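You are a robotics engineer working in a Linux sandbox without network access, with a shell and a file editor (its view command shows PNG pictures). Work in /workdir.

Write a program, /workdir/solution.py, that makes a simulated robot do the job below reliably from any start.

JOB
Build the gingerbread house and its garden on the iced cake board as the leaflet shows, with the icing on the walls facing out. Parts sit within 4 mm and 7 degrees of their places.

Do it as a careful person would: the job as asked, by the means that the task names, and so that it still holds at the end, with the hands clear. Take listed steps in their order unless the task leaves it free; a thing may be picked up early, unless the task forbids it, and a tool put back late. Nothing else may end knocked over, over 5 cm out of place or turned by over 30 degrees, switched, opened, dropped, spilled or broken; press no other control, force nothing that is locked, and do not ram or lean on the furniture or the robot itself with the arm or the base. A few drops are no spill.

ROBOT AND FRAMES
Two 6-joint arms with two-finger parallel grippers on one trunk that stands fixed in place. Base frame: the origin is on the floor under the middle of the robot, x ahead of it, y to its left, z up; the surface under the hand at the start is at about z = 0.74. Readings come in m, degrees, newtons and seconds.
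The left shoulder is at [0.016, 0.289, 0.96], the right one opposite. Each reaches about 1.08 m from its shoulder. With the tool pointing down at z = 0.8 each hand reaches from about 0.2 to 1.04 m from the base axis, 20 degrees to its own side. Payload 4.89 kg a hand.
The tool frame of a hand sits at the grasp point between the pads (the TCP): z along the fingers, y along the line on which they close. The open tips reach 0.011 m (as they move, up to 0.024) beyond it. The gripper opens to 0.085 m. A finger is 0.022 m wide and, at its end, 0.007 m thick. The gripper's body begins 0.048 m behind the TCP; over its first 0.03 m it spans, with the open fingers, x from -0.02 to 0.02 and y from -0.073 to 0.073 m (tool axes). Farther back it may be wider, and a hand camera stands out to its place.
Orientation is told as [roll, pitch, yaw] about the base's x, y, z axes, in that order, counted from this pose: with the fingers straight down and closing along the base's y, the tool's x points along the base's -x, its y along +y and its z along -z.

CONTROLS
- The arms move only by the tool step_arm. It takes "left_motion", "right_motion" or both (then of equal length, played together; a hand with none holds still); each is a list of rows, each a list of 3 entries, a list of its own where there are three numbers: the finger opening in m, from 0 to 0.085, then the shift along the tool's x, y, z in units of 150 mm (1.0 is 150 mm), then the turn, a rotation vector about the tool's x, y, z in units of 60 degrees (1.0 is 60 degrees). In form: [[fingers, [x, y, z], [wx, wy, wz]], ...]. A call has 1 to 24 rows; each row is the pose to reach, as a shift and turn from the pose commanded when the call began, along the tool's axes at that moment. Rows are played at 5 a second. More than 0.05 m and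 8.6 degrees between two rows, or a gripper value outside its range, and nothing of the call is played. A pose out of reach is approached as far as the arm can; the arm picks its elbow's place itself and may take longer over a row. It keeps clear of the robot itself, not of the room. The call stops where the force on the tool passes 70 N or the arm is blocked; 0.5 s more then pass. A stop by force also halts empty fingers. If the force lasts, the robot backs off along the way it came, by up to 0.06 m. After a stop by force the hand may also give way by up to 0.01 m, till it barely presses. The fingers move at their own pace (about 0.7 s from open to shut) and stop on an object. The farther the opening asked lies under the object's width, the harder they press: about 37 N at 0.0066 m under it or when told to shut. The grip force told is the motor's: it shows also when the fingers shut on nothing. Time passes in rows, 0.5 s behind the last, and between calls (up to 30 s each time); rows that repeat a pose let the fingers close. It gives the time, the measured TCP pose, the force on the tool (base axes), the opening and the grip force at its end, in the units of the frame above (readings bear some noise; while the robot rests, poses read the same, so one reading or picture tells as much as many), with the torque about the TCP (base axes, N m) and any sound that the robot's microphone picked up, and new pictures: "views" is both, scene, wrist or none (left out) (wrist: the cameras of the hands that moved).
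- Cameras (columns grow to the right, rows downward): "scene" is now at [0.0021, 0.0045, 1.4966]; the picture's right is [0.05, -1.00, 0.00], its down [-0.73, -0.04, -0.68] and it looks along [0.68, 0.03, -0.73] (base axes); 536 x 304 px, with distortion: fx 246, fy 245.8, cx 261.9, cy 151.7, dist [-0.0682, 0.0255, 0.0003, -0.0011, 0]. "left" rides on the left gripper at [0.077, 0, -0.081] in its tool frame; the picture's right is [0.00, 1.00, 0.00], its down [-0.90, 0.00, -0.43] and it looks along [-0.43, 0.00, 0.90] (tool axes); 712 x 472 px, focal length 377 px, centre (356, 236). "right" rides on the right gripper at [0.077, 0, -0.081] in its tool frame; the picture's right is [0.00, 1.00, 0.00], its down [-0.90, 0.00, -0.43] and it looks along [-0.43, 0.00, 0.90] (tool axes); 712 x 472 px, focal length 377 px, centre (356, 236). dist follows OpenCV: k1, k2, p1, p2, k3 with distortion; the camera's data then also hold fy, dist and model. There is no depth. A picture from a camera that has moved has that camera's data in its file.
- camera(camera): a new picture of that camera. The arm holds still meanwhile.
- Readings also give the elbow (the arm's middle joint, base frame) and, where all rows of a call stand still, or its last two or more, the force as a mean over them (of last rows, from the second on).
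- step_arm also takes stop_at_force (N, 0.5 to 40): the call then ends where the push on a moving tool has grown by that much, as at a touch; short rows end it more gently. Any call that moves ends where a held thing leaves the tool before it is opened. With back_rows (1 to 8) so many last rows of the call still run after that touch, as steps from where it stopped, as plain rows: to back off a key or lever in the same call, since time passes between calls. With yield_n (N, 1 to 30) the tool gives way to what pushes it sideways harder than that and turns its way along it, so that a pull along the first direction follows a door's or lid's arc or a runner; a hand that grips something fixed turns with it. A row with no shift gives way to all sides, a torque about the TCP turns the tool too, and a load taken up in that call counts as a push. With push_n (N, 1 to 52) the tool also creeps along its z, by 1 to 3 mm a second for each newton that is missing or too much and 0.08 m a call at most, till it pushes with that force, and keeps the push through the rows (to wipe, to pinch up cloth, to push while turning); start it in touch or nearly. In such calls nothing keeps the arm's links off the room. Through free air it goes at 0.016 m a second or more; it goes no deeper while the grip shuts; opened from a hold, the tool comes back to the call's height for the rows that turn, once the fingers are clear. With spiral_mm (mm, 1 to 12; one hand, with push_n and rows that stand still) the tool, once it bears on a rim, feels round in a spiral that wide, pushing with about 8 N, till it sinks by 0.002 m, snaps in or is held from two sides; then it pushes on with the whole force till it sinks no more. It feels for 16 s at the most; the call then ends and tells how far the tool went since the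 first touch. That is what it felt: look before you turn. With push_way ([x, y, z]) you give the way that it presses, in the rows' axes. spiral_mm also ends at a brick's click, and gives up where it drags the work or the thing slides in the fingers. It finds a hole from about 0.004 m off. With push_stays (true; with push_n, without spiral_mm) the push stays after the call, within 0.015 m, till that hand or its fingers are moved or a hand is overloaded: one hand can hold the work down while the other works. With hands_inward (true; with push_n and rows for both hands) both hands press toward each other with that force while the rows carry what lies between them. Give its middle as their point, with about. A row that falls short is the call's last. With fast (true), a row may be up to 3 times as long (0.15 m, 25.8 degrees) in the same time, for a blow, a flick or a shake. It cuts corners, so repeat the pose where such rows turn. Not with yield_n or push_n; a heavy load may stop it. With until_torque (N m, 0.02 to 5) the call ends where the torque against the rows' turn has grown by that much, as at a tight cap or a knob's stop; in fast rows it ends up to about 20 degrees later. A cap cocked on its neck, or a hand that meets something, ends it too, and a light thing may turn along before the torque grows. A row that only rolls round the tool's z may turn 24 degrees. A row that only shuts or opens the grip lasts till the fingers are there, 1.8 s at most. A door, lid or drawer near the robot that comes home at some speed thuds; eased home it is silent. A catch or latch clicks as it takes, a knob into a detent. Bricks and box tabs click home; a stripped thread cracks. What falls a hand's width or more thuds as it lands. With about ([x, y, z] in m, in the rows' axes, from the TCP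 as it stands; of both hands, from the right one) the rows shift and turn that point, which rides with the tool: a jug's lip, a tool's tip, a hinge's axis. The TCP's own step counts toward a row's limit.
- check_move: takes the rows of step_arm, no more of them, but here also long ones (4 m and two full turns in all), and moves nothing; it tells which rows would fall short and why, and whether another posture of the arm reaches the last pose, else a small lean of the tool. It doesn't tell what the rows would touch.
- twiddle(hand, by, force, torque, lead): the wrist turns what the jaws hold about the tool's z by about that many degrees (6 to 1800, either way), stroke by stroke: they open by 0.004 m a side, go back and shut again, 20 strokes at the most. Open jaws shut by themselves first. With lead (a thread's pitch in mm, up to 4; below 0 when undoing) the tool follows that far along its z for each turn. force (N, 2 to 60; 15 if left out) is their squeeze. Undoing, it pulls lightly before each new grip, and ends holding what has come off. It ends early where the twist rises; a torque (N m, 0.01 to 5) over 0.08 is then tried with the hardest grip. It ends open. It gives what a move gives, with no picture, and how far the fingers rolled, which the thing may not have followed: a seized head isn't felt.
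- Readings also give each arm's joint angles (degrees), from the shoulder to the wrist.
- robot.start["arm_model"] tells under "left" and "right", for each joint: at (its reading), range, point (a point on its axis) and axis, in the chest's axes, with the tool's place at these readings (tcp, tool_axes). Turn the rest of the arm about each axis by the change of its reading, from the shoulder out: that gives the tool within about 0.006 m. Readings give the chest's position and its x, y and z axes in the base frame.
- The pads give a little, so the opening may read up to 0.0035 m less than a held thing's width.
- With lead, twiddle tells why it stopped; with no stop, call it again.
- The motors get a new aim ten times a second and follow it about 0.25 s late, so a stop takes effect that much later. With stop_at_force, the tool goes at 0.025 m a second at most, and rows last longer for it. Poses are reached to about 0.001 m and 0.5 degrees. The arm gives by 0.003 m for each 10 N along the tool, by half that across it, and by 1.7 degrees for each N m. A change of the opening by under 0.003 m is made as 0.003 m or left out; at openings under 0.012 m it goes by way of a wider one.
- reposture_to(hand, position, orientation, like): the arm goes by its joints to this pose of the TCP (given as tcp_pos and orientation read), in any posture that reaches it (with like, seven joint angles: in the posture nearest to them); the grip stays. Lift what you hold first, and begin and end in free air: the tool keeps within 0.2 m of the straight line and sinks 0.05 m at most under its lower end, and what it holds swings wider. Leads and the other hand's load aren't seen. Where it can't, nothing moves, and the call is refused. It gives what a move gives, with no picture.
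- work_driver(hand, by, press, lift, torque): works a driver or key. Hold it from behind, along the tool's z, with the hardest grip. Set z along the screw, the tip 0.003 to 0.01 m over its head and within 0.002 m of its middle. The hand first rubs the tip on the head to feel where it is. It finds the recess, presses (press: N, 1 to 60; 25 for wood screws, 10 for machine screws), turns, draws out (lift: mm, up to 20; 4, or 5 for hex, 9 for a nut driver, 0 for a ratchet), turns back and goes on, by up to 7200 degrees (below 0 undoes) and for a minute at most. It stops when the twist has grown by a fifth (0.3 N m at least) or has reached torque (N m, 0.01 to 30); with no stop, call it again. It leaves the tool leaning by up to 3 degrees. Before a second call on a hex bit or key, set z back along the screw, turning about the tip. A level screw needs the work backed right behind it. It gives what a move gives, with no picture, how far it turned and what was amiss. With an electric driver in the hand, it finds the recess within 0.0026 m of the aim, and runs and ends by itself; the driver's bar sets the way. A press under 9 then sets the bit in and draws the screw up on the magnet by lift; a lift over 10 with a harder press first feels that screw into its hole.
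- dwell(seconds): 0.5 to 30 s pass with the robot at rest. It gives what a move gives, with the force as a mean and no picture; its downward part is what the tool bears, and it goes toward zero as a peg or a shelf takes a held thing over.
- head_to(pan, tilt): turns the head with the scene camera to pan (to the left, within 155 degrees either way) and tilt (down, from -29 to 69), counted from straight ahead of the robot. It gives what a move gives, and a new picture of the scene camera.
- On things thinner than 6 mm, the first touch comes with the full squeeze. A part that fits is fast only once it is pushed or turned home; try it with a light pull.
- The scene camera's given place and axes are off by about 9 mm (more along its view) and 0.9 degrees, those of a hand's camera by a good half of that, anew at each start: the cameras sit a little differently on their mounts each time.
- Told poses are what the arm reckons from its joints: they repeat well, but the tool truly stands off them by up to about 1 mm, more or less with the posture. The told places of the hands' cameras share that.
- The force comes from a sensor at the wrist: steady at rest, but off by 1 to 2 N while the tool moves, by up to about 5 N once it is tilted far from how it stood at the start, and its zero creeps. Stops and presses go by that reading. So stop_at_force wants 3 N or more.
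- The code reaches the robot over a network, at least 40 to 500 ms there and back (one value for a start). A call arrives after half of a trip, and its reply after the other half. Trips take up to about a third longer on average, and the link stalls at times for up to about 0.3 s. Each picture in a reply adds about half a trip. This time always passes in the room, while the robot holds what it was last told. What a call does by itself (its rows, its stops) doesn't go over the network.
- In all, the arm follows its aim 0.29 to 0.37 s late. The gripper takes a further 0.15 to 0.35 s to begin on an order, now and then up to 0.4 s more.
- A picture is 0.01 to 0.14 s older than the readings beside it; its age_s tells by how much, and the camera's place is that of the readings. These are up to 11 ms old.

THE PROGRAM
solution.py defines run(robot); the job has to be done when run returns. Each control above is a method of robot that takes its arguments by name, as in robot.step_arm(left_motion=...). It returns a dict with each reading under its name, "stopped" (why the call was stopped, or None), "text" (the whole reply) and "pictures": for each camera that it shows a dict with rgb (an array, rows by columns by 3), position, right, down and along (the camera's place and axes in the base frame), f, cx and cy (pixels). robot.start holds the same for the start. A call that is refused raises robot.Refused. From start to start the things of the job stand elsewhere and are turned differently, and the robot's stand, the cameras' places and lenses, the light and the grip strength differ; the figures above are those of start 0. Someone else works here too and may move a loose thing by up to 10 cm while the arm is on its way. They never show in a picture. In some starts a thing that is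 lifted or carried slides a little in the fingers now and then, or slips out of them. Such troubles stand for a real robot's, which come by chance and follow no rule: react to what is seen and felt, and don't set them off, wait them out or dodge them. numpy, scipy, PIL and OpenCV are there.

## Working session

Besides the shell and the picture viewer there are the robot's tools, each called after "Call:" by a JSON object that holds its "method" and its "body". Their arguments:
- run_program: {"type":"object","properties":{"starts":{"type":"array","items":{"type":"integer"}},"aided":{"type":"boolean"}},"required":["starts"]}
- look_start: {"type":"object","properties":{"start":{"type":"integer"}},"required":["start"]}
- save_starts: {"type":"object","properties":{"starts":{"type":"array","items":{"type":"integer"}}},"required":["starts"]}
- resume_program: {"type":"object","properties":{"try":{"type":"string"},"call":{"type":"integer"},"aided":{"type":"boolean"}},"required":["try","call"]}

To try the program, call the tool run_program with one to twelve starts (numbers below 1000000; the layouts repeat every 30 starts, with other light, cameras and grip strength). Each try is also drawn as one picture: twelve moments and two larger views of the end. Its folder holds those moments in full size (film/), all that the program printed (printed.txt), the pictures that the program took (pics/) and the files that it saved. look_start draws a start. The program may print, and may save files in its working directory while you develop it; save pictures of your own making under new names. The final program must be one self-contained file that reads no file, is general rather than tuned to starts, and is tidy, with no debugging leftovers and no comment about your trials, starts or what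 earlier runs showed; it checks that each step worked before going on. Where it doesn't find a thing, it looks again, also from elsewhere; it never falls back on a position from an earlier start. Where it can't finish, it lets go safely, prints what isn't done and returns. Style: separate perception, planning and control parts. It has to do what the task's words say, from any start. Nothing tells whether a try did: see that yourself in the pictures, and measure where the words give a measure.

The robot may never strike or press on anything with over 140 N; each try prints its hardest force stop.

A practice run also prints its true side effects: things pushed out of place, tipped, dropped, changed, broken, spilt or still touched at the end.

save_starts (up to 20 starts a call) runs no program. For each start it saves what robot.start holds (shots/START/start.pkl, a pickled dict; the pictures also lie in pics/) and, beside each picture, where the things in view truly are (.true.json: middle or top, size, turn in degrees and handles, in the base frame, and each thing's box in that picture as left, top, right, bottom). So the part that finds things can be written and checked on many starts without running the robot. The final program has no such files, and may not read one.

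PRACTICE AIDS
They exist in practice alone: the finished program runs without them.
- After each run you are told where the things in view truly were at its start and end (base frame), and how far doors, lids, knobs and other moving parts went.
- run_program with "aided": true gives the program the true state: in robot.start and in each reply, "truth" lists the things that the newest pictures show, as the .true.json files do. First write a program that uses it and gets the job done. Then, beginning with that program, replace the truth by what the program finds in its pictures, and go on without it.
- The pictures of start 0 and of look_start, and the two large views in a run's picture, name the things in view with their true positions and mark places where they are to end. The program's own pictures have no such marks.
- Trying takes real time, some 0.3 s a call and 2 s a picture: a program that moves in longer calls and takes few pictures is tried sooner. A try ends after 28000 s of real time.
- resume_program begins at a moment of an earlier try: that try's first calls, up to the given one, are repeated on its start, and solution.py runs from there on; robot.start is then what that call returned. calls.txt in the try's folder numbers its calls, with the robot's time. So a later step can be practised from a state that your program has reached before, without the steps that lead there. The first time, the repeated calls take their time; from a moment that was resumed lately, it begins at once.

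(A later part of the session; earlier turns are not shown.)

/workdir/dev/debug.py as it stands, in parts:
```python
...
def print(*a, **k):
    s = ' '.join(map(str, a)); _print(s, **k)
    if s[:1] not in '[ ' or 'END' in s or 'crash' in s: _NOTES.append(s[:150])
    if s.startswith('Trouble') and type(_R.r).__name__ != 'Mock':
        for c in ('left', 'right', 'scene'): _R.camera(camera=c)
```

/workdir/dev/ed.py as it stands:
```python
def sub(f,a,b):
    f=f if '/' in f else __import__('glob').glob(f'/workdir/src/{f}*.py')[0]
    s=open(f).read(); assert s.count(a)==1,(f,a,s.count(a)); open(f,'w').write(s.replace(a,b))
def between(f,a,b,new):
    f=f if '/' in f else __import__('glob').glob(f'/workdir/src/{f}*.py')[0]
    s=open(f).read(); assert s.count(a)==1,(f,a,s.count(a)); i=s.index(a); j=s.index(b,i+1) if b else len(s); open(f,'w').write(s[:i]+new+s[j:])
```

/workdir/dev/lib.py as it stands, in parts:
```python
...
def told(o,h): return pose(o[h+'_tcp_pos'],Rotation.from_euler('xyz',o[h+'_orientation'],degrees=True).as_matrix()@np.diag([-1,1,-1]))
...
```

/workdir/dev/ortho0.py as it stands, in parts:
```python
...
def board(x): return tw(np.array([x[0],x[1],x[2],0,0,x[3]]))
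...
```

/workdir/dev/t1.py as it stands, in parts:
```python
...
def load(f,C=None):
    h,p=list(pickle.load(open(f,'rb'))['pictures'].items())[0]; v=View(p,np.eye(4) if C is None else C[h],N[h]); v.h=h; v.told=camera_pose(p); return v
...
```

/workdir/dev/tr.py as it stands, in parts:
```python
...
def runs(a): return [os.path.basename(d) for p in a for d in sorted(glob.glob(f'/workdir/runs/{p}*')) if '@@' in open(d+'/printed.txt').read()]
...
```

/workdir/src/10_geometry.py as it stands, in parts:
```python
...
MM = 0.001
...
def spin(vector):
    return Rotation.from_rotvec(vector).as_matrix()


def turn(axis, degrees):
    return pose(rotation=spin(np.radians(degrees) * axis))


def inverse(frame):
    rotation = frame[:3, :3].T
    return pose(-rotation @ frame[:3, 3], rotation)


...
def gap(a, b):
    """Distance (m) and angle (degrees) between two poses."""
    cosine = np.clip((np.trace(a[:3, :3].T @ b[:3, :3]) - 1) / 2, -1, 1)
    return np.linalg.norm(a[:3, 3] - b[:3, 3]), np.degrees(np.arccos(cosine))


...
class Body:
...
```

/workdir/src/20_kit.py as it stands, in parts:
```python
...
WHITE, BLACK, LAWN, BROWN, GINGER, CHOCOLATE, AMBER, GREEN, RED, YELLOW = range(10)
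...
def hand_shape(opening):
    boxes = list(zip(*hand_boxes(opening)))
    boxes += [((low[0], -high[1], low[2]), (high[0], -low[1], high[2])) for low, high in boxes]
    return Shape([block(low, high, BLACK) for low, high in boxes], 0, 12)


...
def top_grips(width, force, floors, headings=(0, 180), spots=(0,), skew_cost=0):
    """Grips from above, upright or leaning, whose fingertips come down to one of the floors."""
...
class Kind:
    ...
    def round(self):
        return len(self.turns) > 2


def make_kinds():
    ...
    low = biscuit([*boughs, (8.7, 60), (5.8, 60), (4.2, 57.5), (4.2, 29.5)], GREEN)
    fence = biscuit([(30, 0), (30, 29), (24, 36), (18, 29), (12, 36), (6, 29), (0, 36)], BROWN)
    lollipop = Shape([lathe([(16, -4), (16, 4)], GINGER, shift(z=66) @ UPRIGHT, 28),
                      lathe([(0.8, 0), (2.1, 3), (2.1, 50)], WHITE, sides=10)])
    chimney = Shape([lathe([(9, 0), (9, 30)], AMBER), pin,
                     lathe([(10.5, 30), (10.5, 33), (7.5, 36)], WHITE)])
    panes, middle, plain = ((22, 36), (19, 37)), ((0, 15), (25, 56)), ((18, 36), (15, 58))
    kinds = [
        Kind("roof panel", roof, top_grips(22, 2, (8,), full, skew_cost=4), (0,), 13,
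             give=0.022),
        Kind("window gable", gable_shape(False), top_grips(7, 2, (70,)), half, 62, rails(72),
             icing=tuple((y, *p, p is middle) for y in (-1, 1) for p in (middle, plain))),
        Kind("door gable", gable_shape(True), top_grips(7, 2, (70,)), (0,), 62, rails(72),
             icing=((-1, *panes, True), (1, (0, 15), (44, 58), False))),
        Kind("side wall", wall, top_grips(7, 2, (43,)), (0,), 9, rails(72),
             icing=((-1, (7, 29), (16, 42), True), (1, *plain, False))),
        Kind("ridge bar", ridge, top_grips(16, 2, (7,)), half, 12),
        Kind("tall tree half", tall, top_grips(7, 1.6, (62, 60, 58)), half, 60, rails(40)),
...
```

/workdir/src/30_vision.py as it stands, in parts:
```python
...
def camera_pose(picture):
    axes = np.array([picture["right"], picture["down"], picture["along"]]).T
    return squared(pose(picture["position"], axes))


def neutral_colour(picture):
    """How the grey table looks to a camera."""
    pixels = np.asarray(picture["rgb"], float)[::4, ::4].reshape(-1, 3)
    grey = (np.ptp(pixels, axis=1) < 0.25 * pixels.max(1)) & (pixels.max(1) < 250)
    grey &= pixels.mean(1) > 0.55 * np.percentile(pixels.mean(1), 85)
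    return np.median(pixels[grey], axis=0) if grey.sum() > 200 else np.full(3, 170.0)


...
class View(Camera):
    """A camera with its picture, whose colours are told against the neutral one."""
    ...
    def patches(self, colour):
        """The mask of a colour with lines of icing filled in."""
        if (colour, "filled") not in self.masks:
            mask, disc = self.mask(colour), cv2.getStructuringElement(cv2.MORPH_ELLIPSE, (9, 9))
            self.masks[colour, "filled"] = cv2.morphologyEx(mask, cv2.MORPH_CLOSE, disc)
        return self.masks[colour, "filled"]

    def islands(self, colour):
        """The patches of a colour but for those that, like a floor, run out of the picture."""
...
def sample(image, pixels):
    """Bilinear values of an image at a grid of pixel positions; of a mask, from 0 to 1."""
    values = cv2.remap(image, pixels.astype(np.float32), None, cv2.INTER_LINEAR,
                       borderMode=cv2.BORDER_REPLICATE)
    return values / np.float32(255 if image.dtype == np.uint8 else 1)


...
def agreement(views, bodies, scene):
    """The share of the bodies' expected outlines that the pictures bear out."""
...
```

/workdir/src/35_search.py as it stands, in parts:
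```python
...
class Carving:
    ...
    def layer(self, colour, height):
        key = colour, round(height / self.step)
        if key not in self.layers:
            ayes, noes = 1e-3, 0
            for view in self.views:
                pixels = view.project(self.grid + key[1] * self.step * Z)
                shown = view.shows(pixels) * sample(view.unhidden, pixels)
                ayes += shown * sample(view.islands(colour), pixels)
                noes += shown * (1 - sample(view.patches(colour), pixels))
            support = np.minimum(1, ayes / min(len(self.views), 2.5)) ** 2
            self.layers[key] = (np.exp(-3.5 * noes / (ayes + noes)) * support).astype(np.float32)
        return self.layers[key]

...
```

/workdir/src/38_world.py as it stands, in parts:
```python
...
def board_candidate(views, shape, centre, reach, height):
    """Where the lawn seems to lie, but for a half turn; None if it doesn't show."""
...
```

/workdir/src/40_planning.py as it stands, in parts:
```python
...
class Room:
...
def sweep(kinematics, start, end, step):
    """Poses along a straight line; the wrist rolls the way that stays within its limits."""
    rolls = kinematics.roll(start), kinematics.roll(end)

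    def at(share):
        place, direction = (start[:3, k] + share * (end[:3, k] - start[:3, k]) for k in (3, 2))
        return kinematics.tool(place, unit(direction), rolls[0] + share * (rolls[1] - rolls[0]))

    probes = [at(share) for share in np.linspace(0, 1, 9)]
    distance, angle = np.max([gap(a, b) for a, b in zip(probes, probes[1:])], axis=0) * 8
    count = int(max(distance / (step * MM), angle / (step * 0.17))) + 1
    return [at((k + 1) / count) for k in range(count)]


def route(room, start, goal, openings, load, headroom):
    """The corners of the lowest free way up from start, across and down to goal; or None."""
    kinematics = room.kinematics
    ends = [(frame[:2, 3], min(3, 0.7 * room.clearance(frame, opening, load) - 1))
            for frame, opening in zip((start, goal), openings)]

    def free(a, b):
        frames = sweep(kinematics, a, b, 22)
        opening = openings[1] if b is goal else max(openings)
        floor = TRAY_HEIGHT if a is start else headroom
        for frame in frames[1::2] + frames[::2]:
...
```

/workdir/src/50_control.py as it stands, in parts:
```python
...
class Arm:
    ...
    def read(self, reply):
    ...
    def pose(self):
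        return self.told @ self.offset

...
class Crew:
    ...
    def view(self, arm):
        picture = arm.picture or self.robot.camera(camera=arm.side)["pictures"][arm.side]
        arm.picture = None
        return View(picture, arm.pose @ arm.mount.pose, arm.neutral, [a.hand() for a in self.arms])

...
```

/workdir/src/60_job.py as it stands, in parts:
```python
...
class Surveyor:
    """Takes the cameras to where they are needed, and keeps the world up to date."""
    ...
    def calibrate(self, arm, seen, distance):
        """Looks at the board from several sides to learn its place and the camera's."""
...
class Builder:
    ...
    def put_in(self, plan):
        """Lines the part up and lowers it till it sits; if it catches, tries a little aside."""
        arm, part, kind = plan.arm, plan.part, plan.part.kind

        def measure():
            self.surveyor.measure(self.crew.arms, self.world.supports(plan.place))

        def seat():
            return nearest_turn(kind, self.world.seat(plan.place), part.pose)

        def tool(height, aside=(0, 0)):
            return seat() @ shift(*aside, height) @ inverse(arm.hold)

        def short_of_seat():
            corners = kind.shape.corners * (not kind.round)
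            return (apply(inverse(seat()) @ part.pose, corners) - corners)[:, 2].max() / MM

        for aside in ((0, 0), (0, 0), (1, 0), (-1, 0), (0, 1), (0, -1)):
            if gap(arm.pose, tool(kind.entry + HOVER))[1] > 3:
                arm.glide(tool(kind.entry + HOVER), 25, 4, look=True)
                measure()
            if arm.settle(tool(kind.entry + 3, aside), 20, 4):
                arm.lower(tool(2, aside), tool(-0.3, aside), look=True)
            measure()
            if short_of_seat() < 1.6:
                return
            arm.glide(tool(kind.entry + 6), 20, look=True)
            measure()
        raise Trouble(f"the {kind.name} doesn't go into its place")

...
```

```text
                                                                                                                                                                                                                                                                                                                                              
                                                                                                                                                                                                                                                                                                                                                                                                                                                                                                                    
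                                                                                                                                                                                                                                                                                                                                                                                                                                                                                                                    
                                                                                                                                                                                                                                                                                                                                                                                                                                                                                                                    
                                                                                                                                                                                                                                                                                                                                                                                                                                                                                                                    
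Trouble: the roof panel doesn't go into its place.
Trouble: the roof panel doesn't go into its place.
18 of 18 parts are built in.
[593 1070s c135] END built 18

start 148: the program ran to its end; ended at 868 s after 441 calls; force stops 0; side effects: none; picture: runs/026_start148/film.png
truly, at the start (base frame, m): iced cake board middle [0.601, -0.036, 0.752], turned 173.0 degrees; side wall middle [0.582, 0.332, 0.781], turned -87.0 degrees; side wall middle [0.632, 0.335, 0.781], turned -87.0 degrees; door gable middle [0.691, 0.338, 0.799], turned -87.0 degrees; window gable middle [0.751, 0.341, 0.799], turned -87.0 degrees; roof panel middle [0.489, 0.265, 0.761], turned -38.0 degrees; roof panel middle [0.54, -0.33, 0.761], turned -90.0 degrees; chocolate ridge bar middle [0.673, 0.177, 0.763], turned -6.0 degrees; gumdrop middle [0.645, -0.38, 0.777], turned -90.0 degrees; gumdrop middle [0.645, -0.23, 0.777], turned -90.0 degrees; gumdrop middle [0.645, -0.33, 0.777], turned -90.0 degrees; wafer chimney middle [0.645, -0.28, 0.785], turned -90.0 degrees; swirl lollipop middle [0.646, -0.43, 0.794], turned -90.0 degrees; low tree half middle [0.71, -0.245, 0.78], turned -90.0 degrees; tall tree half middle [0.76, -0.245, 0.789], turned -90.0 degrees; low tree half middle [0.71, -0.33, 0.78], turned -90.0 degrees
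truly, at the end (base frame, m): iced cake board middle [0.601, -0.036, 0.752], turned 173.0 degrees; side wall middle [0.642, -0.07, 0.779], turned 83.0 degrees; side wall middle [0.553, -0.059, 0.779], turned -96.0 degrees; door gable middle [0.602, -0.02, 0.797], turned 173.0 degrees; window gable middle [0.592, -0.109, 0.797], turned 173.0 degrees; roof panel middle [0.546, -0.057, 0.825], turned -96.0 degrees; roof panel middle [0.648, -0.07, 0.825], turned 84.0 degrees; chocolate ridge bar middle [0.597, -0.064, 0.846], turned -6.0 degrees; gumdrop middle [0.602, -0.016, 0.863], turned -67.0 degrees; gumdrop middle [0.599, -0.049, 0.863], turned -66.0 degrees; gumdrop middle [0.596, -0.08, 0.863], turned -66.0 degrees; wafer chimney middle [0.593, -0.111, 0.871], turned -66.0 degrees; swirl lollipop middle [0.488, 0.046, 0.789], turned -6.0 degrees; low tree half middle [0.709, -0.077, 0.778], turned -6.0 degrees; tall tree half middle [0.709, -0.077, 0.787], turned -96.0 degrees; low tree half middle [0.486, -0.051, 0.778], turned -6.0 degrees
                                                                                                                                                                                                                                                                                                                                                                                                                                                     
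                                                                                                                                                                                                                                                                                                                                                                                                                                                                                                                    
                                                                                                                                                                                                                                                                                                                                                                                                                                                                                                                    
                                                                                                                                                                                                                                                                                                                                                                                                                                                                                                                    
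                                                                                                                                                                                                                                                                                                                                                                                                                                                                                                                    
18 of 18 parts are built in.
[441 868s c104] END built 18

start 149: the program ran to its end; ended at 897 s after 438 calls; force stops 0; side effects: none; picture: runs/026_start149/film.png
truly, at the start (base frame, m): iced cake board middle [0.58, -0.068, 0.752], turned -84.0 degrees; side wall middle [0.59, 0.275, 0.781], turned -90.0 degrees; side wall middle [0.64, 0.275, 0.781], turned -90.0 degrees; door gable middle [0.7, 0.275, 0.799], turned -90.0 degrees; window gable middle [0.76, 0.275, 0.799], turned -90.0 degrees; roof panel middle [0.46, 0.231, 0.76], turned 90.0 degrees; roof panel middle [0.556, -0.399, 0.761], turned 67.0 degrees; chocolate ridge bar middle [0.676, 0.161, 0.763], turned -99.0 degrees; gumdrop middle [0.645, -0.43, 0.777], turned -90.0 degrees; gumdrop middle [0.645, -0.28, 0.777], turned -90.0 degrees; gumdrop middle [0.645, -0.38, 0.777], turned -90.0 degrees; wafer chimney middle [0.645, -0.33, 0.785], turned -90.0 degrees; swirl lollipop middle [0.646, -0.48, 0.794], turned -90.0 degrees; low tree half middle [0.71, -0.295, 0.78], turned -90.0 degrees; tall tree half middle [0.76, -0.295, 0.789], turned -90.0 degrees; low tree half middle [0.71, -0.38, 0.78], turned -90.0 degrees
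truly, at the end (base frame, m): iced cake board middle [0.58, -0.068, 0.752], turned -84.0 degrees; side wall middle [0.602, -0.02, 0.779], turned -174.0 degrees; side wall middle [0.613, -0.109, 0.779], turned 7.0 degrees; door gable middle [0.563, -0.07, 0.797], turned -84.0 degrees; window gable middle [0.652, -0.06, 0.797], turned -83.0 degrees; roof panel middle [0.614, -0.116, 0.825], turned 6.0 degrees; roof panel middle [0.603, -0.014, 0.825], turned -174.0 degrees; chocolate ridge bar middle [0.608, -0.065, 0.846], turned -84.0 degrees; gumdrop middle [0.56, -0.07, 0.863], turned -23.0 degrees; gumdrop middle [0.592, -0.067, 0.863], turned -54.0 degrees; gumdrop middle [0.624, -0.064, 0.863], turned -54.0 degrees; wafer chimney middle [0.656, -0.061, 0.871], turned -54.0 degrees; swirl lollipop middle [0.522, -0.196, 0.789], turned -84.0 degrees; low tree half middle [0.595, 0.047, 0.778], turned -83.0 degrees; tall tree half middle [0.595, 0.047, 0.787], turned 7.0 degrees; low tree half middle [0.621, -0.176, 0.778], turned -84.0 degrees
                                                                                                                                                                                                                                                                                                                                                                                                                                                     
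                                                                                                                                                                                                                                                                                                                                                                                                                                                                                                                    
                                                                                                                                                                                                                                                                                                                                                                                                                                                                                                                    
                                                                                                                                                                                                                                                                                                                                                                                                                                                                                                                    
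                                                                                                                                                                                                                                                                                                                                                                                                                                                                                                                    
18 of 18 parts are built in.
[438 897s c102] END built 18

start 153: the program ran to its end; ended at 147 s after 54 calls; force stops 0; side effects: none; picture: runs/026_start153/film.png
truly, at the start (base frame, m): iced cake board middle [0.687, -0.085, 0.752], turned 90.0 degrees; side wall middle [0.623, 0.286, 0.781], turned -93.0 degrees; side wall middle [0.673, 0.284, 0.781], turned -93.0 degrees; door gable middle [0.733, 0.281, 0.799], turned -93.0 degrees; window gable middle [0.793, 0.278, 0.799], turned -93.0 degrees; roof panel middle [0.55, 0.29, 0.761], turned -93.0 degrees; roof panel middle [0.596, -0.435, 0.761], turned -176.0 degrees; chocolate ridge bar middle [0.567, 0.158, 0.763], turned -62.0 degrees; gumdrop middle [0.695, -0.43, 0.777], turned -90.0 degrees; gumdrop middle [0.695, -0.28, 0.777], turned -90.0 degrees; gumdrop middle [0.695, -0.38, 0.777], turned -90.0 degrees; wafer chimney middle [0.695, -0.33, 0.785], turned -90.0 degrees; swirl lollipop middle [0.696, -0.48, 0.794], turned -90.0 degrees; low tree half middle [0.76, -0.295, 0.78], turned -90.0 degrees; tall tree half middle [0.81, -0.295, 0.789], turned -90.0 degrees; low tree half middle [0.76, -0.38, 0.78], turned -90.0 degrees
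truly, at the end (base frame, m): iced cake board middle [0.687, -0.085, 0.752], turned 90.0 degrees; side wall middle [0.623, 0.286, 0.781], turned -93.0 degrees; side wall middle [0.673, 0.284, 0.781], turned -93.0 degrees; door gable middle [0.733, 0.281, 0.799], turned -93.0 degrees; window gable middle [0.793, 0.278, 0.799], turned -93.0 degrees; roof panel middle [0.55, 0.29, 0.761], turned -93.0 degrees; roof panel middle [0.596, -0.435, 0.761], turned -176.0 degrees; chocolate ridge bar middle [0.567, 0.158, 0.763], turned -62.0 degrees; gumdrop middle [0.695, -0.43, 0.777], turned -90.0 degrees; gumdrop middle [0.695, -0.28, 0.777], turned -90.0 degrees; gumdrop middle [0.695, -0.38, 0.777], turned -90.0 degrees; wafer chimney middle [0.695, -0.33, 0.785], turned -90.0 degrees; swirl lollipop middle [0.696, -0.48, 0.794], turned -90.0 degrees; low tree half middle [0.76, -0.295, 0.78], turned -90.0 degrees; tall tree half middle [0.81, -0.295, 0.789], turned -90.0 degrees; low tree half middle [0.76, -0.38, 0.78], turned -90.0 degrees
                                                                                                                                                                                                                                                                                                                                               
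                                                                                                                                                                                                                                                                                                                                                                                                                                                                                                                    
                                                                                                                                                                                                                                                                                                                                                                                                                                                                                                                    
                                                                                                                                                                                                                                                                                                                                                                                                                                                                                                                    
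Not done: the place of a roof panel isn't filled.
Not done: the place of a chimney isn't filled.
Not done: the place of a green gumdrop isn't filled.
Not done: the place of a yellow gumdrop isn't filled.
Not done: the place of a red gumdrop isn't filled.
Not done: the place of a low tree half isn't filled.
Not done: the place of a low tree half isn't filled.
Not done: the place of a tall tree half isn't filled.
Not done: the place of a tall tree half isn't filled.
Not done: the place of a fence isn't filled.
Not done: the place of a fence isn't filled.
Not done: the place of a lollipop isn't filled.
0 of 18 parts are built in.
[54 147s c15] END built 0

start 163: the program ran to its end; ended at 858 s after 428 calls; force stops 0; side effects: none; picture: runs/026_start163/film.png
truly, at the start (base frame, m): iced cake board middle [0.575, 0.037, 0.752], turned -177.0 degrees; side wall middle [0.517, 0.361, 0.781], turned -90.0 degrees; side wall middle [0.567, 0.362, 0.781], turned -90.0 degrees; door gable middle [0.627, 0.362, 0.799], turned -90.0 degrees; window gable middle [0.687, 0.362, 0.799], turned -90.0 degrees; roof panel middle [0.425, 0.387, 0.761], turned -61.0 degrees; roof panel middle [0.49, -0.28, 0.761], turned -90.0 degrees; chocolate ridge bar middle [0.62, 0.23, 0.763], turned -89.0 degrees; gumdrop middle [0.595, -0.33, 0.777], turned -90.0 degrees; gumdrop middle [0.595, -0.18, 0.777], turned -90.0 degrees; gumdrop middle [0.595, -0.28, 0.777], turned -90.0 degrees; wafer chimney middle [0.595, -0.23, 0.785], turned -90.0 degrees; swirl lollipop middle [0.596, -0.38, 0.794], turned -90.0 degrees; low tree half middle [0.66, -0.195, 0.78], turned -90.0 degrees; tall tree half middle [0.71, -0.195, 0.789], turned -90.0 degrees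; low tree half middle [0.66, -0.28, 0.78], turned -90.0 degrees
truly, at the end (base frame, m): iced cake board middle [0.575, 0.037, 0.752], turned -177.0 degrees; side wall middle [0.621, 0.012, 0.779], turned 93.0 degrees; side wall middle [0.531, 0.008, 0.779], turned -87.0 degrees; door gable middle [0.574, 0.054, 0.797], turned -177.0 degrees; window gable middle [0.578, -0.035, 0.797], turned -177.0 degrees; roof panel middle [0.627, 0.012, 0.825], turned 93.0 degrees; roof panel middle [0.525, 0.007, 0.825], turned -87.0 degrees; chocolate ridge bar middle [0.576, 0.009, 0.846], turned -178.0 degrees; gumdrop middle [0.574, 0.057, 0.863], turned -58.0 degrees; gumdrop middle [0.575, 0.025, 0.863], turned -58.0 degrees; gumdrop middle [0.576, -0.007, 0.863], turned -59.0 degrees; wafer chimney middle [0.577, -0.038, 0.871], turned -58.0 degrees; swirl lollipop middle [0.451, 0.103, 0.789], turned 3.0 degrees; low tree half middle [0.688, 0.014, 0.778], turned 3.0 degrees; tall tree half middle [0.688, 0.014, 0.787], turned -88.0 degrees; low tree half middle [0.465, 0.004, 0.778], turned 3.0 degrees
                                                                                                                                                                                                                                                                                                                                                                                                                                                     
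                                                                                                                                                                                                                                                                                                                                                                                                                                                                                                                    
                                                                                                                                                                                                                                                                                                                                                                                                                                                                                                                    
                                                                                                                                                                                                                                                                                                                                                                                                                                                                                                                    
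                                                                                                                                                                                                                                                                                                                                                                                                                                                                                                                    
18 of 18 parts are built in.
[428 858s c108] END built 18
```

```bash
cd /workdir; export OMP_NUM_THREADS=1 OPENBLAS_NUM_THREADS=1 && cp -r src old/src_026; grep -v '^@@' runs/026_start153/printed.txt | grep -v 'Not done' | grep -v '^ *$' | cut -c1-200 | head -20; grep -v '^@@' runs/026_start140/printed.txt | grep -B5 -A3 'Trouble' | grep -v '^ *$'| cut -c1-200 | head -30; grep -v '^@@' runs/026_start147/printed.txt | sed -n '/PLAN 0 /,/PLAN 7/p' | grep -v 'fingers\|pick agr' | cut -c1-170; rm -f v/a.png; SC=1 python dev/show.py 026_start153 6
```

```text
[5 13s c4] calib left [ 0.6  0.5 -1.4 -0.  -0.1  0. ] board [ 740. -102.  748.    0.    0.   90.] 0.01
[14 37s c6] calib left [ 0.6  0.5 -1.4 -0.  -0.1  0. ] board [ 740. -102.  748.    0.    0.   90.] 0.01
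[23 61s c8] calib left [ 0.6  0.5 -1.4 -0.  -0.1  0. ] board [746. -96. 748.   0.   0.  90.] 0.01
[32 85s c11] calib left [ 0.6  0.5 -1.4 -0.  -0.1  0. ] board [746. -90. 748.   0.   0.  90.] 0.03
[40 110s c13] calib left [ 0.6  0.5 -1.4 -0.  -0.1  0. ] board [ 722. -102.  748.    0.    0.   90.] 0.03
[48 133s c15] calib left [ 0.6  0.5 -1.4 -0.  -0.1  0. ] board [746. -96. 748.   0.   0.  90.] 0.01
Giving up: the cake board can't be made out.
0 of 18 parts are built in.
[54 147s c15] END built 0
0 of 18 parts are built in.
[54 147s c15] END built 0
[307 624s c69]    fingers 6.3 6.8 3.6
[312 634s c70]    rel [-0.1 -0.2 19.3  0.  -0.3  0.3] slid [ 0.7 -0.1  0.1  0.2 -0.4 -0. ] agr 0.95 0.70 cov 0.96 board 0.96 0.93 off 0.6 0.3
[315 639s c71]    rel [ 0.7 -0.1  0.1 -0.1 -0.3  0.3] slid [ 0.7 -0.1  0.1  0.3 -0.4  0. ] agr 0.86 0.79 cov 0.98 board 0.96 0.91 off 0.6 0.5
[318 644s c72]    rel [ 0.7  0.4  0.2  0.5 -0.2  0.3] slid [0.7 0.7] agr 0.94 0.89 cov 0.95 board 0.96 0.90 off 0.6 0.2
[318 644s c73] PLAN 13 tall tree half right lean 0 at [ 0. -0. 86.] rolls 77 35 cost 8.2
Trouble: a move of the left arm was refused (row 12 steps farther than a row can; nothing moved).
[331 675s c75] search 4 fence:0.62 tall t:0.71 fence:0.82 lollip:0.79 tall t:0.72
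[331 675s c76] PLAN 13 tall tree half right lean 0 at [-0.  0. 86.] rolls -95 35 cost 8.7
Trouble: a move of the left arm was refused (row 14 steps farther than a row can; nothing moved).
[343 700s c78] search 4 fence:0.80 fence:0.78 lollip:0.68 tall t:0.70 tall t:0.73
[343 700s c78] PLAN 13 tall tree half right lean 14 at [ 3.4 -0.  87.9] rolls 83 37 cost 9.1
[349 717s c80]    pick agr 0.9 cov 0.96 err [-0.3 -0.1 -0.1  0.3  0.1  0. ]
--
Trouble: a move of the left arm was refused (row 12 steps farther than a row can; nothing moved).
Trouble: a move of the left arm was refused (row 14 steps farther than a row can; nothing moved).
18 of 18 parts are built in.
[461 958s c110] END built 18
[20 51s c18] PLAN 0 side wall left lean 0 at [ 0. -0. 67.] rolls 90 -72 cost 5.4
[35 92s c19]    rel [-0.7  0.7 19.1 -0.2 -0.3 -0.2] slid [ 0.  -0.1  0.1 -0.4 -0.1  0. ] agr 0.84 0.97 cov 0.91 board 0.94 0.95 off 0.4 0.5
[38 96s c19]    rel [-0.5  0.2 -0.4  0.1  0.6 -0.1] slid [ 0.2 -0.2  0.4 -0.5 -0.4 -0. ] agr 0.95 0.97 cov 0.95 board 0.91 0.95 off 0.4 0.5
[41 100s c20]    rel [-0.1 -0.2 -0.8 -0.5 -0.1  0.4] slid [0.9 0.7] agr 0.97 0.96 cov 0.96 board 0.94 0.95 off 0.5 0.5
[41 100s c20] PLAN 1 side wall left lean 0 at [-0.  0. 67.] rolls -90 -69 cost 6.8
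[54 125s c21]    rel [-0.3  0.7 22.6 -0.   0.2  0.4] slid [ 1.   0.  -0.   0.1 -0.2  0. ] agr 0.93 0.75 cov 0.90 board 0.97 0.92 off 0.5 0.9
[59 132s c22]    rel [-0.4 -0.2 -0.4  0.2  0.3 -0.1] slid [ 1.  -0.   0.   0.   0.2 -0. ] agr 0.89 0.82 cov 0.94 board 0.91 0.92 off 0.3 0.8
[62 136s c22]    rel [-0.2  0.5 -0.3  0.8  0.1  0.1] slid [0.4 0.8] agr 0.93 0.71 cov 0.94 board 0.92 0.92 off 0.5 0.9
[62 136s c22] PLAN 2 window gable left lean 0 at [ 0. -0. 94.] rolls 90 23 cost 6.1
[77 165s c24]    rel [ 0.3 -1.1 72.2 -0.4 -0.3 -0.2] slid [ 0.1 -0.1  0.8 -0.2 -0.3 -0. ] agr 0.94 0.78 cov 0.96 board 0.91 0.91 off 0.2 0.3
[80 174s c24]    ! stopped in row 11 (left hand): the force on the tool changed by as much as was asked; the  None [-0.2, 0.1, 0.9] [1.1, 1.9, -0.5]
[82 174s c25]    rel [-0.4 -0.1  0.4 -0.4 -0.1  0.2] slid [ 0.1 -0.2  0.7 -0.6 -0.3 -0. ] agr 0.93 0.94 cov 0.94 board 0.96 0.92 off 0.4 0.3
[85 179s c25]    rel [-0.5 -0.1  0.3 -0.  -0.1  0.2] slid [0.6 0.3] agr 0.92 0.92 cov 0.97 board 0.94 0.92 off 0.1 0.3
[85 179s c25] PLAN 3 door gable left lean 0 at [ 0. -0. 94.] rolls 90 16 cost 4.9
[98 202s c27]    rel [ 1.  -0.7 73.9 -0.6 -0.6 -0.1] slid [ 0.6 -0.1  0.8 -0.5 -0.2 -0. ] agr 0.95 0.84 cov 0.98 board 0.89 0.89 off 0.2 0.5
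[102 212s c27]    rel [-0.2 -0.6  0.3 -0.1 -0.1 -0.1] slid [ 0.8 -0.   1.1 -0.3 -0.1 -0. ] agr 0.92 0.93 cov 0.97 board 0.91 0.88 off 0.1 0.4
[105 216s c28]    rel [-0.1 -0.6  0.3 -0.  -0.2 -0.1] slid [0.8 0.2] agr 0.95 0.94 cov 0.98 board 0.88 0.87 off 0.3 0.5
[105 216s c28] PLAN 4 ridge bar left lean 0 at [-0.  0. 31.] rolls 11 -70 cost 5.3
[119 240s c30]    rel [-0.3 -2.3 25.6 -0.1 -0.3  0.1] slid [-0.7 -0.1 -0.1 -0.  -0.2 -0. ] agr 0.66 0.88 cov 0.91 board 0.93 0.90 off 0.2 0.3
[124 247s c30]    rel [-0.1  0.4  0.5 -0.1 -0.   0.2] slid [-0.9  0.   0.2 -0.   0.1  0.1] agr 0.65 0.71 cov 0.91 board 0.93 0.90 off 0.5 0.4
[127 252s c31]    rel [-0.3  1.   0.3  0.9 -0.   0.2] slid [1.5 0.9] agr 0.69 0.86 cov 0.90 board 0.91 0.90 off 0.5 0.5
[127 252s c32] PLAN 5 roof panel left lean 14 at [ 1.7  2.9 33.9] rolls -48 -17 cost 11.7
[148 289s c34]    rel [ 0.8  1.6 24.   5.2 -3.7  3.6] slid [-2.1 -0.1 -0.3 -1.5  6.2 -3.6] agr 0.93 0.71 cov 0.93 board 0.97 0.94 off 0.3 0.7
[150 292s c35]    rel [-0.   0.2 24.5 -0.  -0.3  0.1] slid [-2.1 -0.  -0.1 -1.6  6.2 -3.6] agr 0.94 0.65 cov 0.93 board 0.96 0.93 off 0.4 0.8
[154 298s c36]    rel [-0.1 -0.5  0.8  0.9 -0.3  0. ] slid [-3.   0.1 -0.6 -1.6  7.2 -3.9] agr 0.95 0.74 cov 0.94 board 0.96 0.92 off 0.4 0.6
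[156 301s c36]    rel [ 0.1  0.4 18.8  0.6  0.3  0.2] slid [-3.1  0.  -0.7 -1.6  7.4 -4.1] agr 0.94 0.65 cov 0.91 board 0.94 0.93 off 0.3 0.6
[159 306s c37]    rel [ 0.4  0.   0.7  0.9 -0.4 -0. ] slid [-3.4  0.2 -0.6 -1.4  8.2 -4.2] agr 0.96 0.70 cov 0.91 board 0.95 0.92 off 0.5 0.7
[161 309s c38]    rel [ 0.1  0.2 18.2  0.2  0.1  0.3] slid [-3.5  0.2 -0.2 -1.3  8.6 -4.3] agr 0.93 0.69 cov 0.93 board 0.96 0.94 off 0.5 0.7
[165 315s c39]    rel [ 1.2  0.2  0.8  1.  -0.6  0.2] slid [-3.6  0.4 -0.4 -1.3  9.3 -4.4] agr 0.95 0.69 cov 0.94 board 0.95 0.93 off 0.6 0.9
[167 318s c40]    rel [-0.3 -0.6 18.4 -0.1  0.2  0.1] slid [-3.9  0.3  0.2 -1.3  9.6 -4.4] agr 0.94 0.71 cov 0.93 board 0.96 0.93 off 0.7 0.9
[169 321s c40]    ! stopped in row 3 (left hand): the force on the tool changed by as much as was asked; the c None [-1.0, 0.2, -0.2] [0.4, 1.2, -0.6]
[171 321s c41]    rel [-0.6  0.6 13.9  0.4 -0.5 -0.3] slid [-4.1  0.3  0.2 -1.5 10.3 -4.1] agr 0.93 0.72 cov 0.92 board 0.96 0.94 off 0.7 1.0
[173 324s c42]    rel [-0.2 -0.2 17.9  0.1 -0.3 -0.1] slid [-4.1  0.3  0.3 -1.5 10.  -4.1] agr 0.93 0.70 cov 0.93 board 0.96 0.94 off 0.8 1.0
[178 331s c43]    rel [ 0.1  1.1  0.5  1.  -0.8  0.2] slid [-4.5  0.5  0.3 -1.4 11.3 -4.1] agr 0.96 0.69 cov 0.93 board 0.94 0.93 off 0.9 1.2
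[180 334s c43]    rel [ 0.3 -0.5 17.1  0.3  0.5  0.2] slid [-4.5  0.4  0.7 -1.2 11.2 -4.2] agr 0.95 0.72 cov 0.93 board 0.93 0.93 off 0.8 1.3
[185 341s c44]    rel [-0.  -0.5  0.7  1.1 -0.5  0.2] slid [-5.   0.4  0.9 -1.5 12.4 -4.1] agr 0.94 0.72 cov 0.93 board 0.92 0.94 off 0.9 1.3
[187 344s c45]    rel [ 0.1 -0.3 17.3  0.4 -0.4 -0. ] slid [-5.1  0.4  1.3 -1.3 12.9 -4.2] agr 0.94 0.73 cov 0.93 board 0.95 0.94 off 0.9 1.3
Trouble: the roof panel doesn't go into its place.
[205 376s c47] search 4 roof p:0.96
[205 376s c48] PLAN 5 roof panel right lean 14 at [-2.9  1.7 33.9] rolls 26 -140 cost 11.6
[222 410s c50]    rel [-2.6  0.1 26.6  2.8  5.4  3.5] slid [ 2.5  0.2 -0.9  0.6 -6.1 -3.5] agr 0.96 0.83 cov 0.90 board 0.97 0.90 off 0.5 0.5
[224 413s c51]    rel [ 0.9  0.5 25.2  0.1  0.1 -0.1] slid [ 2.9  0.3 -1.2  0.7 -6.5 -3.4] agr 0.92 0.88 cov 0.92 board 0.97 0.90 off 0.5 0.5
[229 420s c52]    rel [-0.3  0.2  1.5  0.8  1.1 -0. ] slid [ 4.   0.3 -1.5  0.8 -8.1 -3.8] agr 0.59 0.91 cov 0.93 board 0.98 0.90 off 0.7 0.4
[231 423s c52]    rel [-0.2 -0.3 16.8 -0.6 -0.6  0.3] slid [ 3.2  0.3 -0.8  1.  -7.2 -4.1] agr 0.97 0.85 cov 0.93 board 0.98 0.92 off 0.6 0.7
[236 430s c53]    rel [-0.5  0.1  1.4  0.9  1.  -0.3] slid [ 4.3  0.4 -1.7  1.1 -8.5 -3.9] agr 0.62 0.90 cov 0.90 board 0.97 0.89 off 0.6 0.4
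[238 433s c54]    rel [ 0.7 -0.3 16.8 -0.6 -1.2  0.7] slid [ 3.3  0.4 -0.8  1.3 -7.3 -4.6] agr 0.96 0.83 cov 0.96 board 0.98 0.94 off 0.7 0.6
[243 440s c55]    rel [ 0.3  0.3  1.   1.   0.4 -0.4] slid [ 4.1  0.6 -1.1  1.4 -8.3 -4.3] agr 0.71 0.90 cov 0.92 board 0.98 0.92 off 0.7 0.6
[245 443s c56]    rel [ 0.2  0.2 17.6  0.1  0.5  0.1] slid [ 4.   0.5 -0.7  1.4 -8.5 -4.6] agr 0.97 0.87 cov 0.93 board 0.98 0.91 off 0.6 0.7
[248 448s c56]    rel [-1.7 -0.1  1.4  0.7  0.9  0. ] slid [ 5.1  0.5 -1.2  1.6 -9.9 -4.5] agr 0.62 0.90 cov 0.90 board 0.98 0.89 off 0.8 0.6
[250 451s c57]    rel [ 0.3 -0.1 17.5  0.8  0.6  0.4] slid [  4.8   0.5   0.    1.9 -10.5  -4.9] agr 0.95 0.88 cov 0.95 board 0.98 0.91 off 0.8 0.7
[253 456s c58]    rel [ 0.   1.6  1.1  0.9  0.6 -0.2] slid [  5.9   0.7  -0.7   2.  -12.   -4.6] agr 0.58 0.90 cov 0.90 board 0.98 0.90 off 0.7 0.6
[255 459s c59]    rel [-0.4 -0.5 17.7 -0.5 -0.1  0.2] slid [  5.2   0.6  -0.    2.  -11.2  -4.8] agr 0.96 0.91 cov 0.94 board 0.98 0.95 off 0.7 0.7
[259 465s c59]    ! stopped in row 7 (right hand): the force on the tool changed by as much as was asked; the  None [1.9, -0.8, 1.4] [-0.8, 0.6, 0.4]
[261 465s c60]    rel [ 0.5 -0.6  5.5  0.4 -3.4  0.4] slid [ 3.8  1.2  0.1  3.8 -8.5 -4.9] agr 0.94 0.93 cov 0.89 board 0.97 0.92 off 0.7 0.6
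[263 468s c61]    rel [-0.8 -0.9 16.5  0.4  1.8  0.6] slid [  3.5   1.6   2.6   3.7 -10.1  -5.4] agr 0.95 0.76 cov 0.94 board 0.97 0.90 off 0.6 0.4
Trouble: the roof panel doesn't go into its place.
[283 507s c64] search 4 low tr:0.69 low tr:0.66 fence:0.80 tall t:0.79 tall t:0.79 fence:0.84 yellow:0.63 chimne:0.66 green :0.77 red gu:0.71 lollip:0.87 roof p:0.95
[283 507s c64] PLAN 5 roof panel right lean 14 at [-2.9  1.7 33.9] rolls -156 41 cost 12.3
[300 540s c66]    rel [ 1.  -1.2 24.1 -1.5 -3.5  4.2] slid [ 0.9 -0.4 -0.1 -1.3 -3.7 -3.4] agr 0.96 0.83 cov 0.82 board 0.96 0.84 off 0.6 1.1
[302 543s c67]    rel [ 0.4 -0.1 25.2 -0.1 -0.1 -0.1] slid [ 0.9 -0.4 -0.  -1.2 -3.7 -3.4] agr 0.91 0.90 cov 0.82 board 0.97 0.84 off 0.7 1.1
[307 550s c68]    rel [-0.1 -0.7  0.2  0.7 -0.1  0.1] slid [ 0.2 -1.5  0.3 -1.9 -3.3 -3.4] agr 0.79 0.89 cov 0.83 board 0.98 0.83 off 0.8 1.0
[310 555s c69]    rel [ 0.1 -1.4 -0.1  0.3 -0.1  0.2] slid [2.5 0.8] agr 0.83 0.78 cov 0.96 board 0.97 0.88 off 0.9 1.3
[310 555s c69] PLAN 6 roof panel left lean 0 at [-0.  0. 32.] rolls 76 -69 cost 5.8
[332 596s c71]    rel [-0.7  0.5 26.7 -0.3 -0.   0.4] slid [-0.3  0.2  0.8  0.5  0.3 -0. ] agr 0.66 0.73 cov 0.95 board 0.95 0.92 off 0.7 0.6
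[335 601s c73]    rel [ 0.2 -0.3  0.1  0.1 -0.  -0.1] slid [-0.3  0.3  0.6  0.5  0.5  0. ] agr 0.48 0.63 cov 0.95 board 0.95 0.91 off 1.2 0.9
[338 606s c73]    rel [ 0.2 -1.2 -0.1 -0.2  0.1  0.1] slid [1.4 0.7] agr 0.67 0.70 cov 0.96 board 0.93 0.90 off 1.0 0.9
[338 606s c74] PLAN 7 chimney right lean 0 at [ 0. -0. 44.] rolls 46 60 cost 4.0
calib ['002_left', '003_left', '004_left', '005_left']
```

View /workdir/v/a.png

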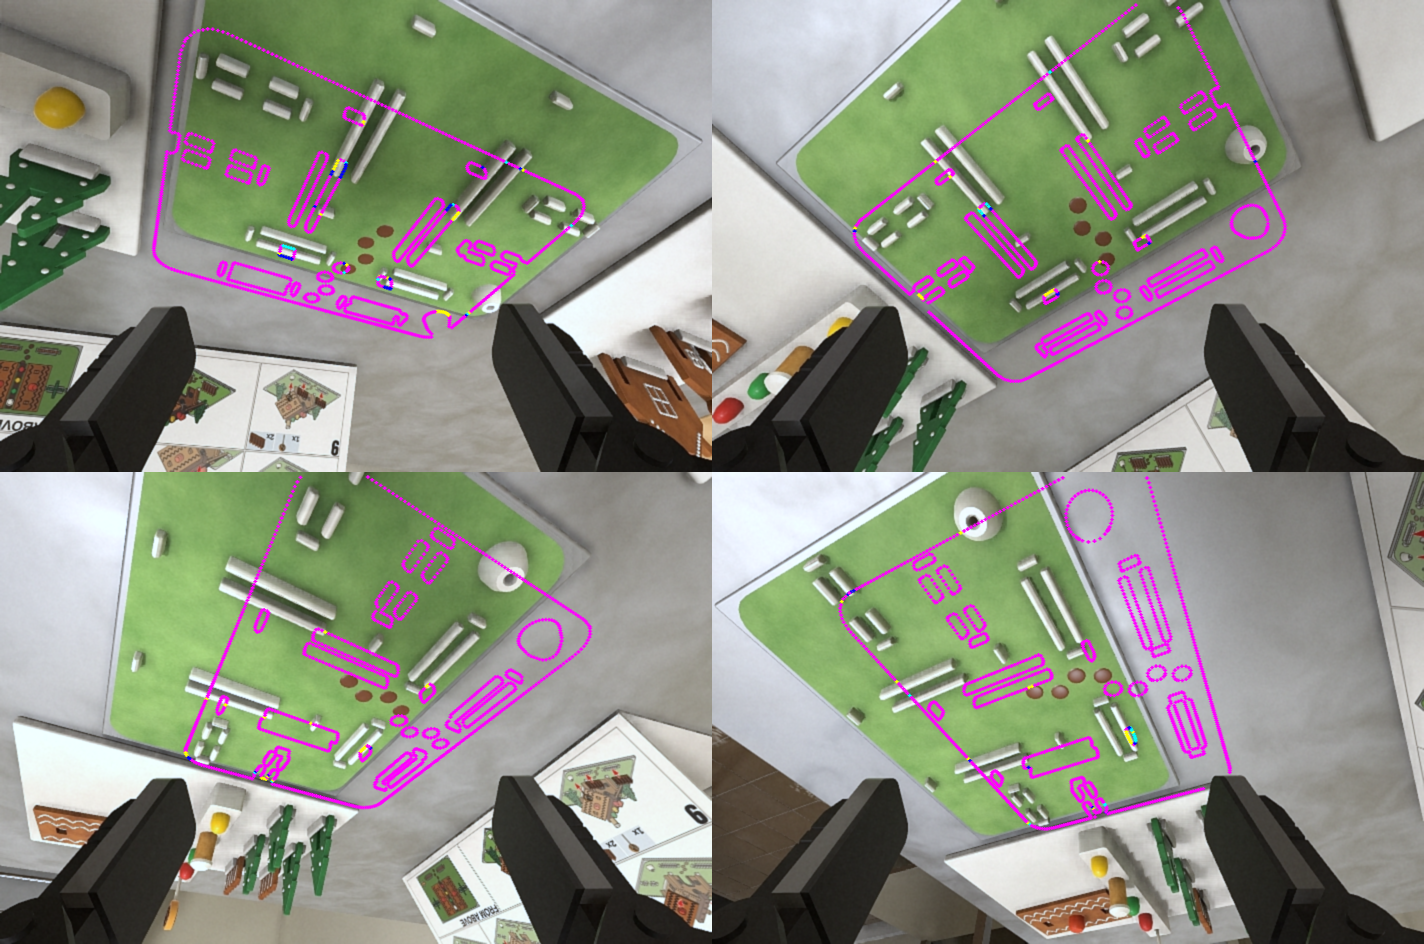

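```bash
cd /workdir && export OMP_NUM_THREADS=1 OPENBLAS_NUM_THREADS=1 && python - <<'E'
exec(open('dev/ed.py').read())
sub('35','''                ayes += shown * sample(view.islands(colour), pixels)
''','''                sure = view.patches(colour) if colour == LAWN else view.islands(colour)
                ayes += shown * sample(sure, pixels)
''')
between('40','''    probes = [at(share) for share in np.linspace(0, 1, 9)]''','''

def route(''','''    count = 1
    while True:
        frames = [at(k / count) for k in range(count + 1)]
        distance, angle = np.max([gap(a, b) for a, b in zip(frames, frames[1:])], axis=0)
        excess = max(distance / MM, angle / 0.17) / step
        if excess <= 1 or count > 80:
            return frames[1:]
        count = min(int(count * excess), 80) + 1
''')
sub('60','''        for aside in ((0, 0), (0, 0), (1, 0), (-1, 0), (0, 1), (0, -1)):
''','''        for attempt, aside in enumerate(((0, 0), (0, 0), (1, 0), (-1, 0), (0, 1), (0, -1))):
''')
sub('60','if short_of_seat() < 1.6:','if short_of_seat() < 2.2 + 0.3 * attempt:')
sub('20','''top_grips(22, 2, (8,), full, skew_cost=4), (0,), 13,
''','''top_grips(22, 2, (8,), (*half, *flats), skew_cost=4), (0,), 13,
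''')
E
cat > dev/calib.py <<'E'
"""board finding and calibration from the logged first views, with a bad first guess and extra mount error"""
import sys; _b=sys.argv[1:]; sys.argv=sys.argv[:1]; __name__='x'
exec(open('/workdir/dev/tr.py').read())
from types import SimpleNamespace as NS
rng=np.random.default_rng(1)
class A: pass
for r in runs(_b):
    log,SN,get=load(r); st=log[0][3]; sv=Surveyor(NS(board=Body(BS,None)),None); seen={}; out=[]
    p=get('000_scene'); arms={}
    for side in('left','right'):
        a=arms[side]=A(); a.mount=Body(None,inverse(told(st,side))@camera_pose(st['pictures'][side])@pose(rng.normal(0,.004,3),spin(rng.normal(0,.007,3))))
    hv=View(p,camera_pose(p),neutral_colour(p),[Body(hand_shape(85),told(st,s)) for s in arms])
    g=board_candidate([hv],BS,(.65,0),.6,.748); ref=SN[-1][2]
    sv.world.board.pose=pose(rng.normal(0,.03,3)*(1,1,0))@(g if g is not None else ref)@turn(Z,rng.normal(0,5))
    for side in arms:
        e=[e for e in SN if e[0]=='calib' and side in e[1][0][0]]
        if not e: continue
        a=arms[side]
        views=[View(get(t),told(log[int(t[:3])][3],side)@a.mount.pose,ne,[Body(hand_shape(o),q) for o,q in hands]) for t,p,ne,hands in e[0][1]]
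        sv.crew=NS(park=lambda a:0,other=lambda a:0,look_around=lambda *x:views)
        ok=sv.calibrate(a,seen,.3); out.append((ok,len(views),round(float(agreement(views,[sv.world.board],[sv.world.board])),2)))
    print(r,'head',None if g is None else (g-sv.world.board.pose)[:2,3]*1000,out,six(inverse(ref)@sv.world.board.pose)[[0,1,2,5]],flush=True)
E
(python dev/calib.py 026 > /tmp/a.txt 2>&1 & python dev/calib.py 018 017 > /tmp/b.txt 2>&1; wait; cat /tmp/a.txt /tmp/b.txt | sed 's/np.//g')
```

```text
026_start140 head [-2.22 -2.29] [(True_, 4, 0.95), (True_, 4, 0.87)] [-0.35  0.04 -0.05  0.07]
026_start141 head [-21.79  -0.16] [(True_, 4, 0.96), (True_, 4, 0.95)] [-0.16 -0.11  0.25  0.06]
026_start142 head [-3.24 21.65] [(True_, 4, 0.91), (True_, 4, 0.86)] [ 0.   -0.02  0.25  0.26]
026_start143 head [-6.09  4.03] [(True_, 4, 0.89), (True_, 4, 0.94)] [ 0.41 -0.1   0.15  0.07]
026_start144 head [ 1.9  -5.94] [(True_, 4, 0.94), (True_, 4, 0.92)] [-0.56  0.02  0.05  0.14]
026_start145 head [0.03 1.26] [(True_, 4, 0.94), (True_, 4, 0.92)] [ 0.01 -0.19 -0.23  0.1 ]
026_start146 head [ 10.43 -14.24] [(True_, 4, 0.94), (True_, 4, 0.9)] [-0.24 -0.67  0.11  0.04]
026_start147 head [ -0.54 -10.05] [(True_, 4, 0.95), (True_, 4, 0.91)] [ 0.24 -0.1   0.03  0.18]
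026_start148 head [-28.66  12.68] [(True_, 4, 0.92), (True_, 4, 0.94)] [-0.43 -0.03 -0.    0.05]
026_start149 head [-31.94  13.77] [(True_, 4, 0.94), (True_, 4, 0.86)] [ 0.1  -0.02 -0.01  0.2 ]
026_start153 head [ 53.15 -17.65] [(True_, 4, 0.95)] [11.65 59.15  0.13  0.03]
026_start163 head [ 2.66 -7.04] [(True_, 4, 0.95), (True_, 4, 0.92)] [-0.01  0.08 -0.09  0.08]
018_start128 head [-15.86   0.07] [(True_, 4, 0.91), (True_, 4, 0.9)] [-0.04  0.09  0.02  0.1 ]
018_start129 head [-1.01 -8.81] [(True_, 4, 0.91), (True_, 4, 0.92)] [ 0.01 -0.06  0.16  0.06]
018_start130 head [ 2.5  -2.88] [(True_, 4, 0.87), (True_, 4, 0.88)] [ 0.   -0.13  0.17  0.12]
018_start131 head [  6.1  -23.18] [(True_, 4, 0.94), (True_, 4, 0.89)] [ 0.31 -0.14 -0.    0.17]
018_start132 head [ 13.44 -15.38] [(True_, 4, 0.95), (True_, 4, 0.94)] [-0.26  0.13  0.12  0.05]
018_start133 head [-44.73  -0.95] [(True_, 4, 0.92), (True_, 4, 0.87)] [ 0.34  0.1  -0.03  0.3 ]
018_start134 head [-9.3  -3.99] [(True_, 4, 0.92), (True_, 4, 0.93)] [ 0.68 -0.1   0.27  0.21]
018_start135 head [-13.51  11.76] [(True_, 4, 0.96), (True_, 4, 0.92)] [-0.3  -0.57  0.06  0.23]
018_start136 head [-3.84 -5.67] [(True_, 4, 0.89), (True_, 4, 0.92)] [ 0.05 -0.32  0.08  0.17]
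018_start137 head [-9.82  7.98] [(True_, 4, 0.89), (True_, 4, 0.87)] [0.14 0.1  0.14 0.02]
018_start138 head [-23.22   6.92] [(True_, 4, 0.94), (True_, 4, 0.92)] [ 0.43  0.54 -0.12 -0.02]
018_start139 head [-12.67   8.23] [(True_, 4, 0.94), (True_, 4, 0.9)] [ 0.18 -0.07 -0.11  0.24]
017_start115 head [-17.51   1.06] [(True_, 4, 0.78), (True_, 4, 0.89)] [-0.56 -0.18 -0.03  0.18]
017_start116 head [-8.17 -7.82] [(True_, 4, 0.89), (True_, 4, 0.87)] [-0.03 -0.33  0.11  0.18]
017_start117 head [-0.09  1.6 ] [(True_, 4, 0.91), (True_, 4, 0.94)] [-0.33 -0.18  0.1  -0.01]
017_start118 head [ 0.93 12.49] [(True_, 4, 0.88), (True_, 4, 0.9)] [ 0.13  0.53 -0.16  0.3 ]
017_start119 head [-2.2   7.84] [(True_, 4, 0.91), (True_, 4, 0.92)] [-0.27  0.24  0.25  0.02]
017_start120 head [39.54 -2.52] [(True_, 4, 0.92), (True_, 4, 0.92)] [0.27 0.56 0.01 0.24]
017_start121 head [-1.63 -7.66] [(True_, 4, 0.92), (True_, 4, 0.92)] [ 0.55  0.93  0.27 -0.23]
017_start122 head [-9.18  9.76] [(True_, 4, 0.93), (True_, 4, 0.94)] [ 0.03 -0.56  0.17  0.2 ]
017_start124 head [-13.91  14.09] [(True_, 4, 0.94), (True_, 4, 0.88)] [ 1.12  0.54  0.18 -0.  ]
017_start125 head [-3.25 -0.7 ] [(True_, 4, 0.95), (True_, 4, 0.96)] [ 0.13 -0.28  0.18  0.2 ]
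017_start126 head [0.66 1.99] [(True_, 4, 0.91), (True_, 4, 0.89)] [-0.98  0.03  0.3   0.13]
017_start127 head [-3.53  7.76] [(True_, 4, 0.93), (True_, 4, 0.89)] [-0.08 -0.95  0.12  0.21]
```

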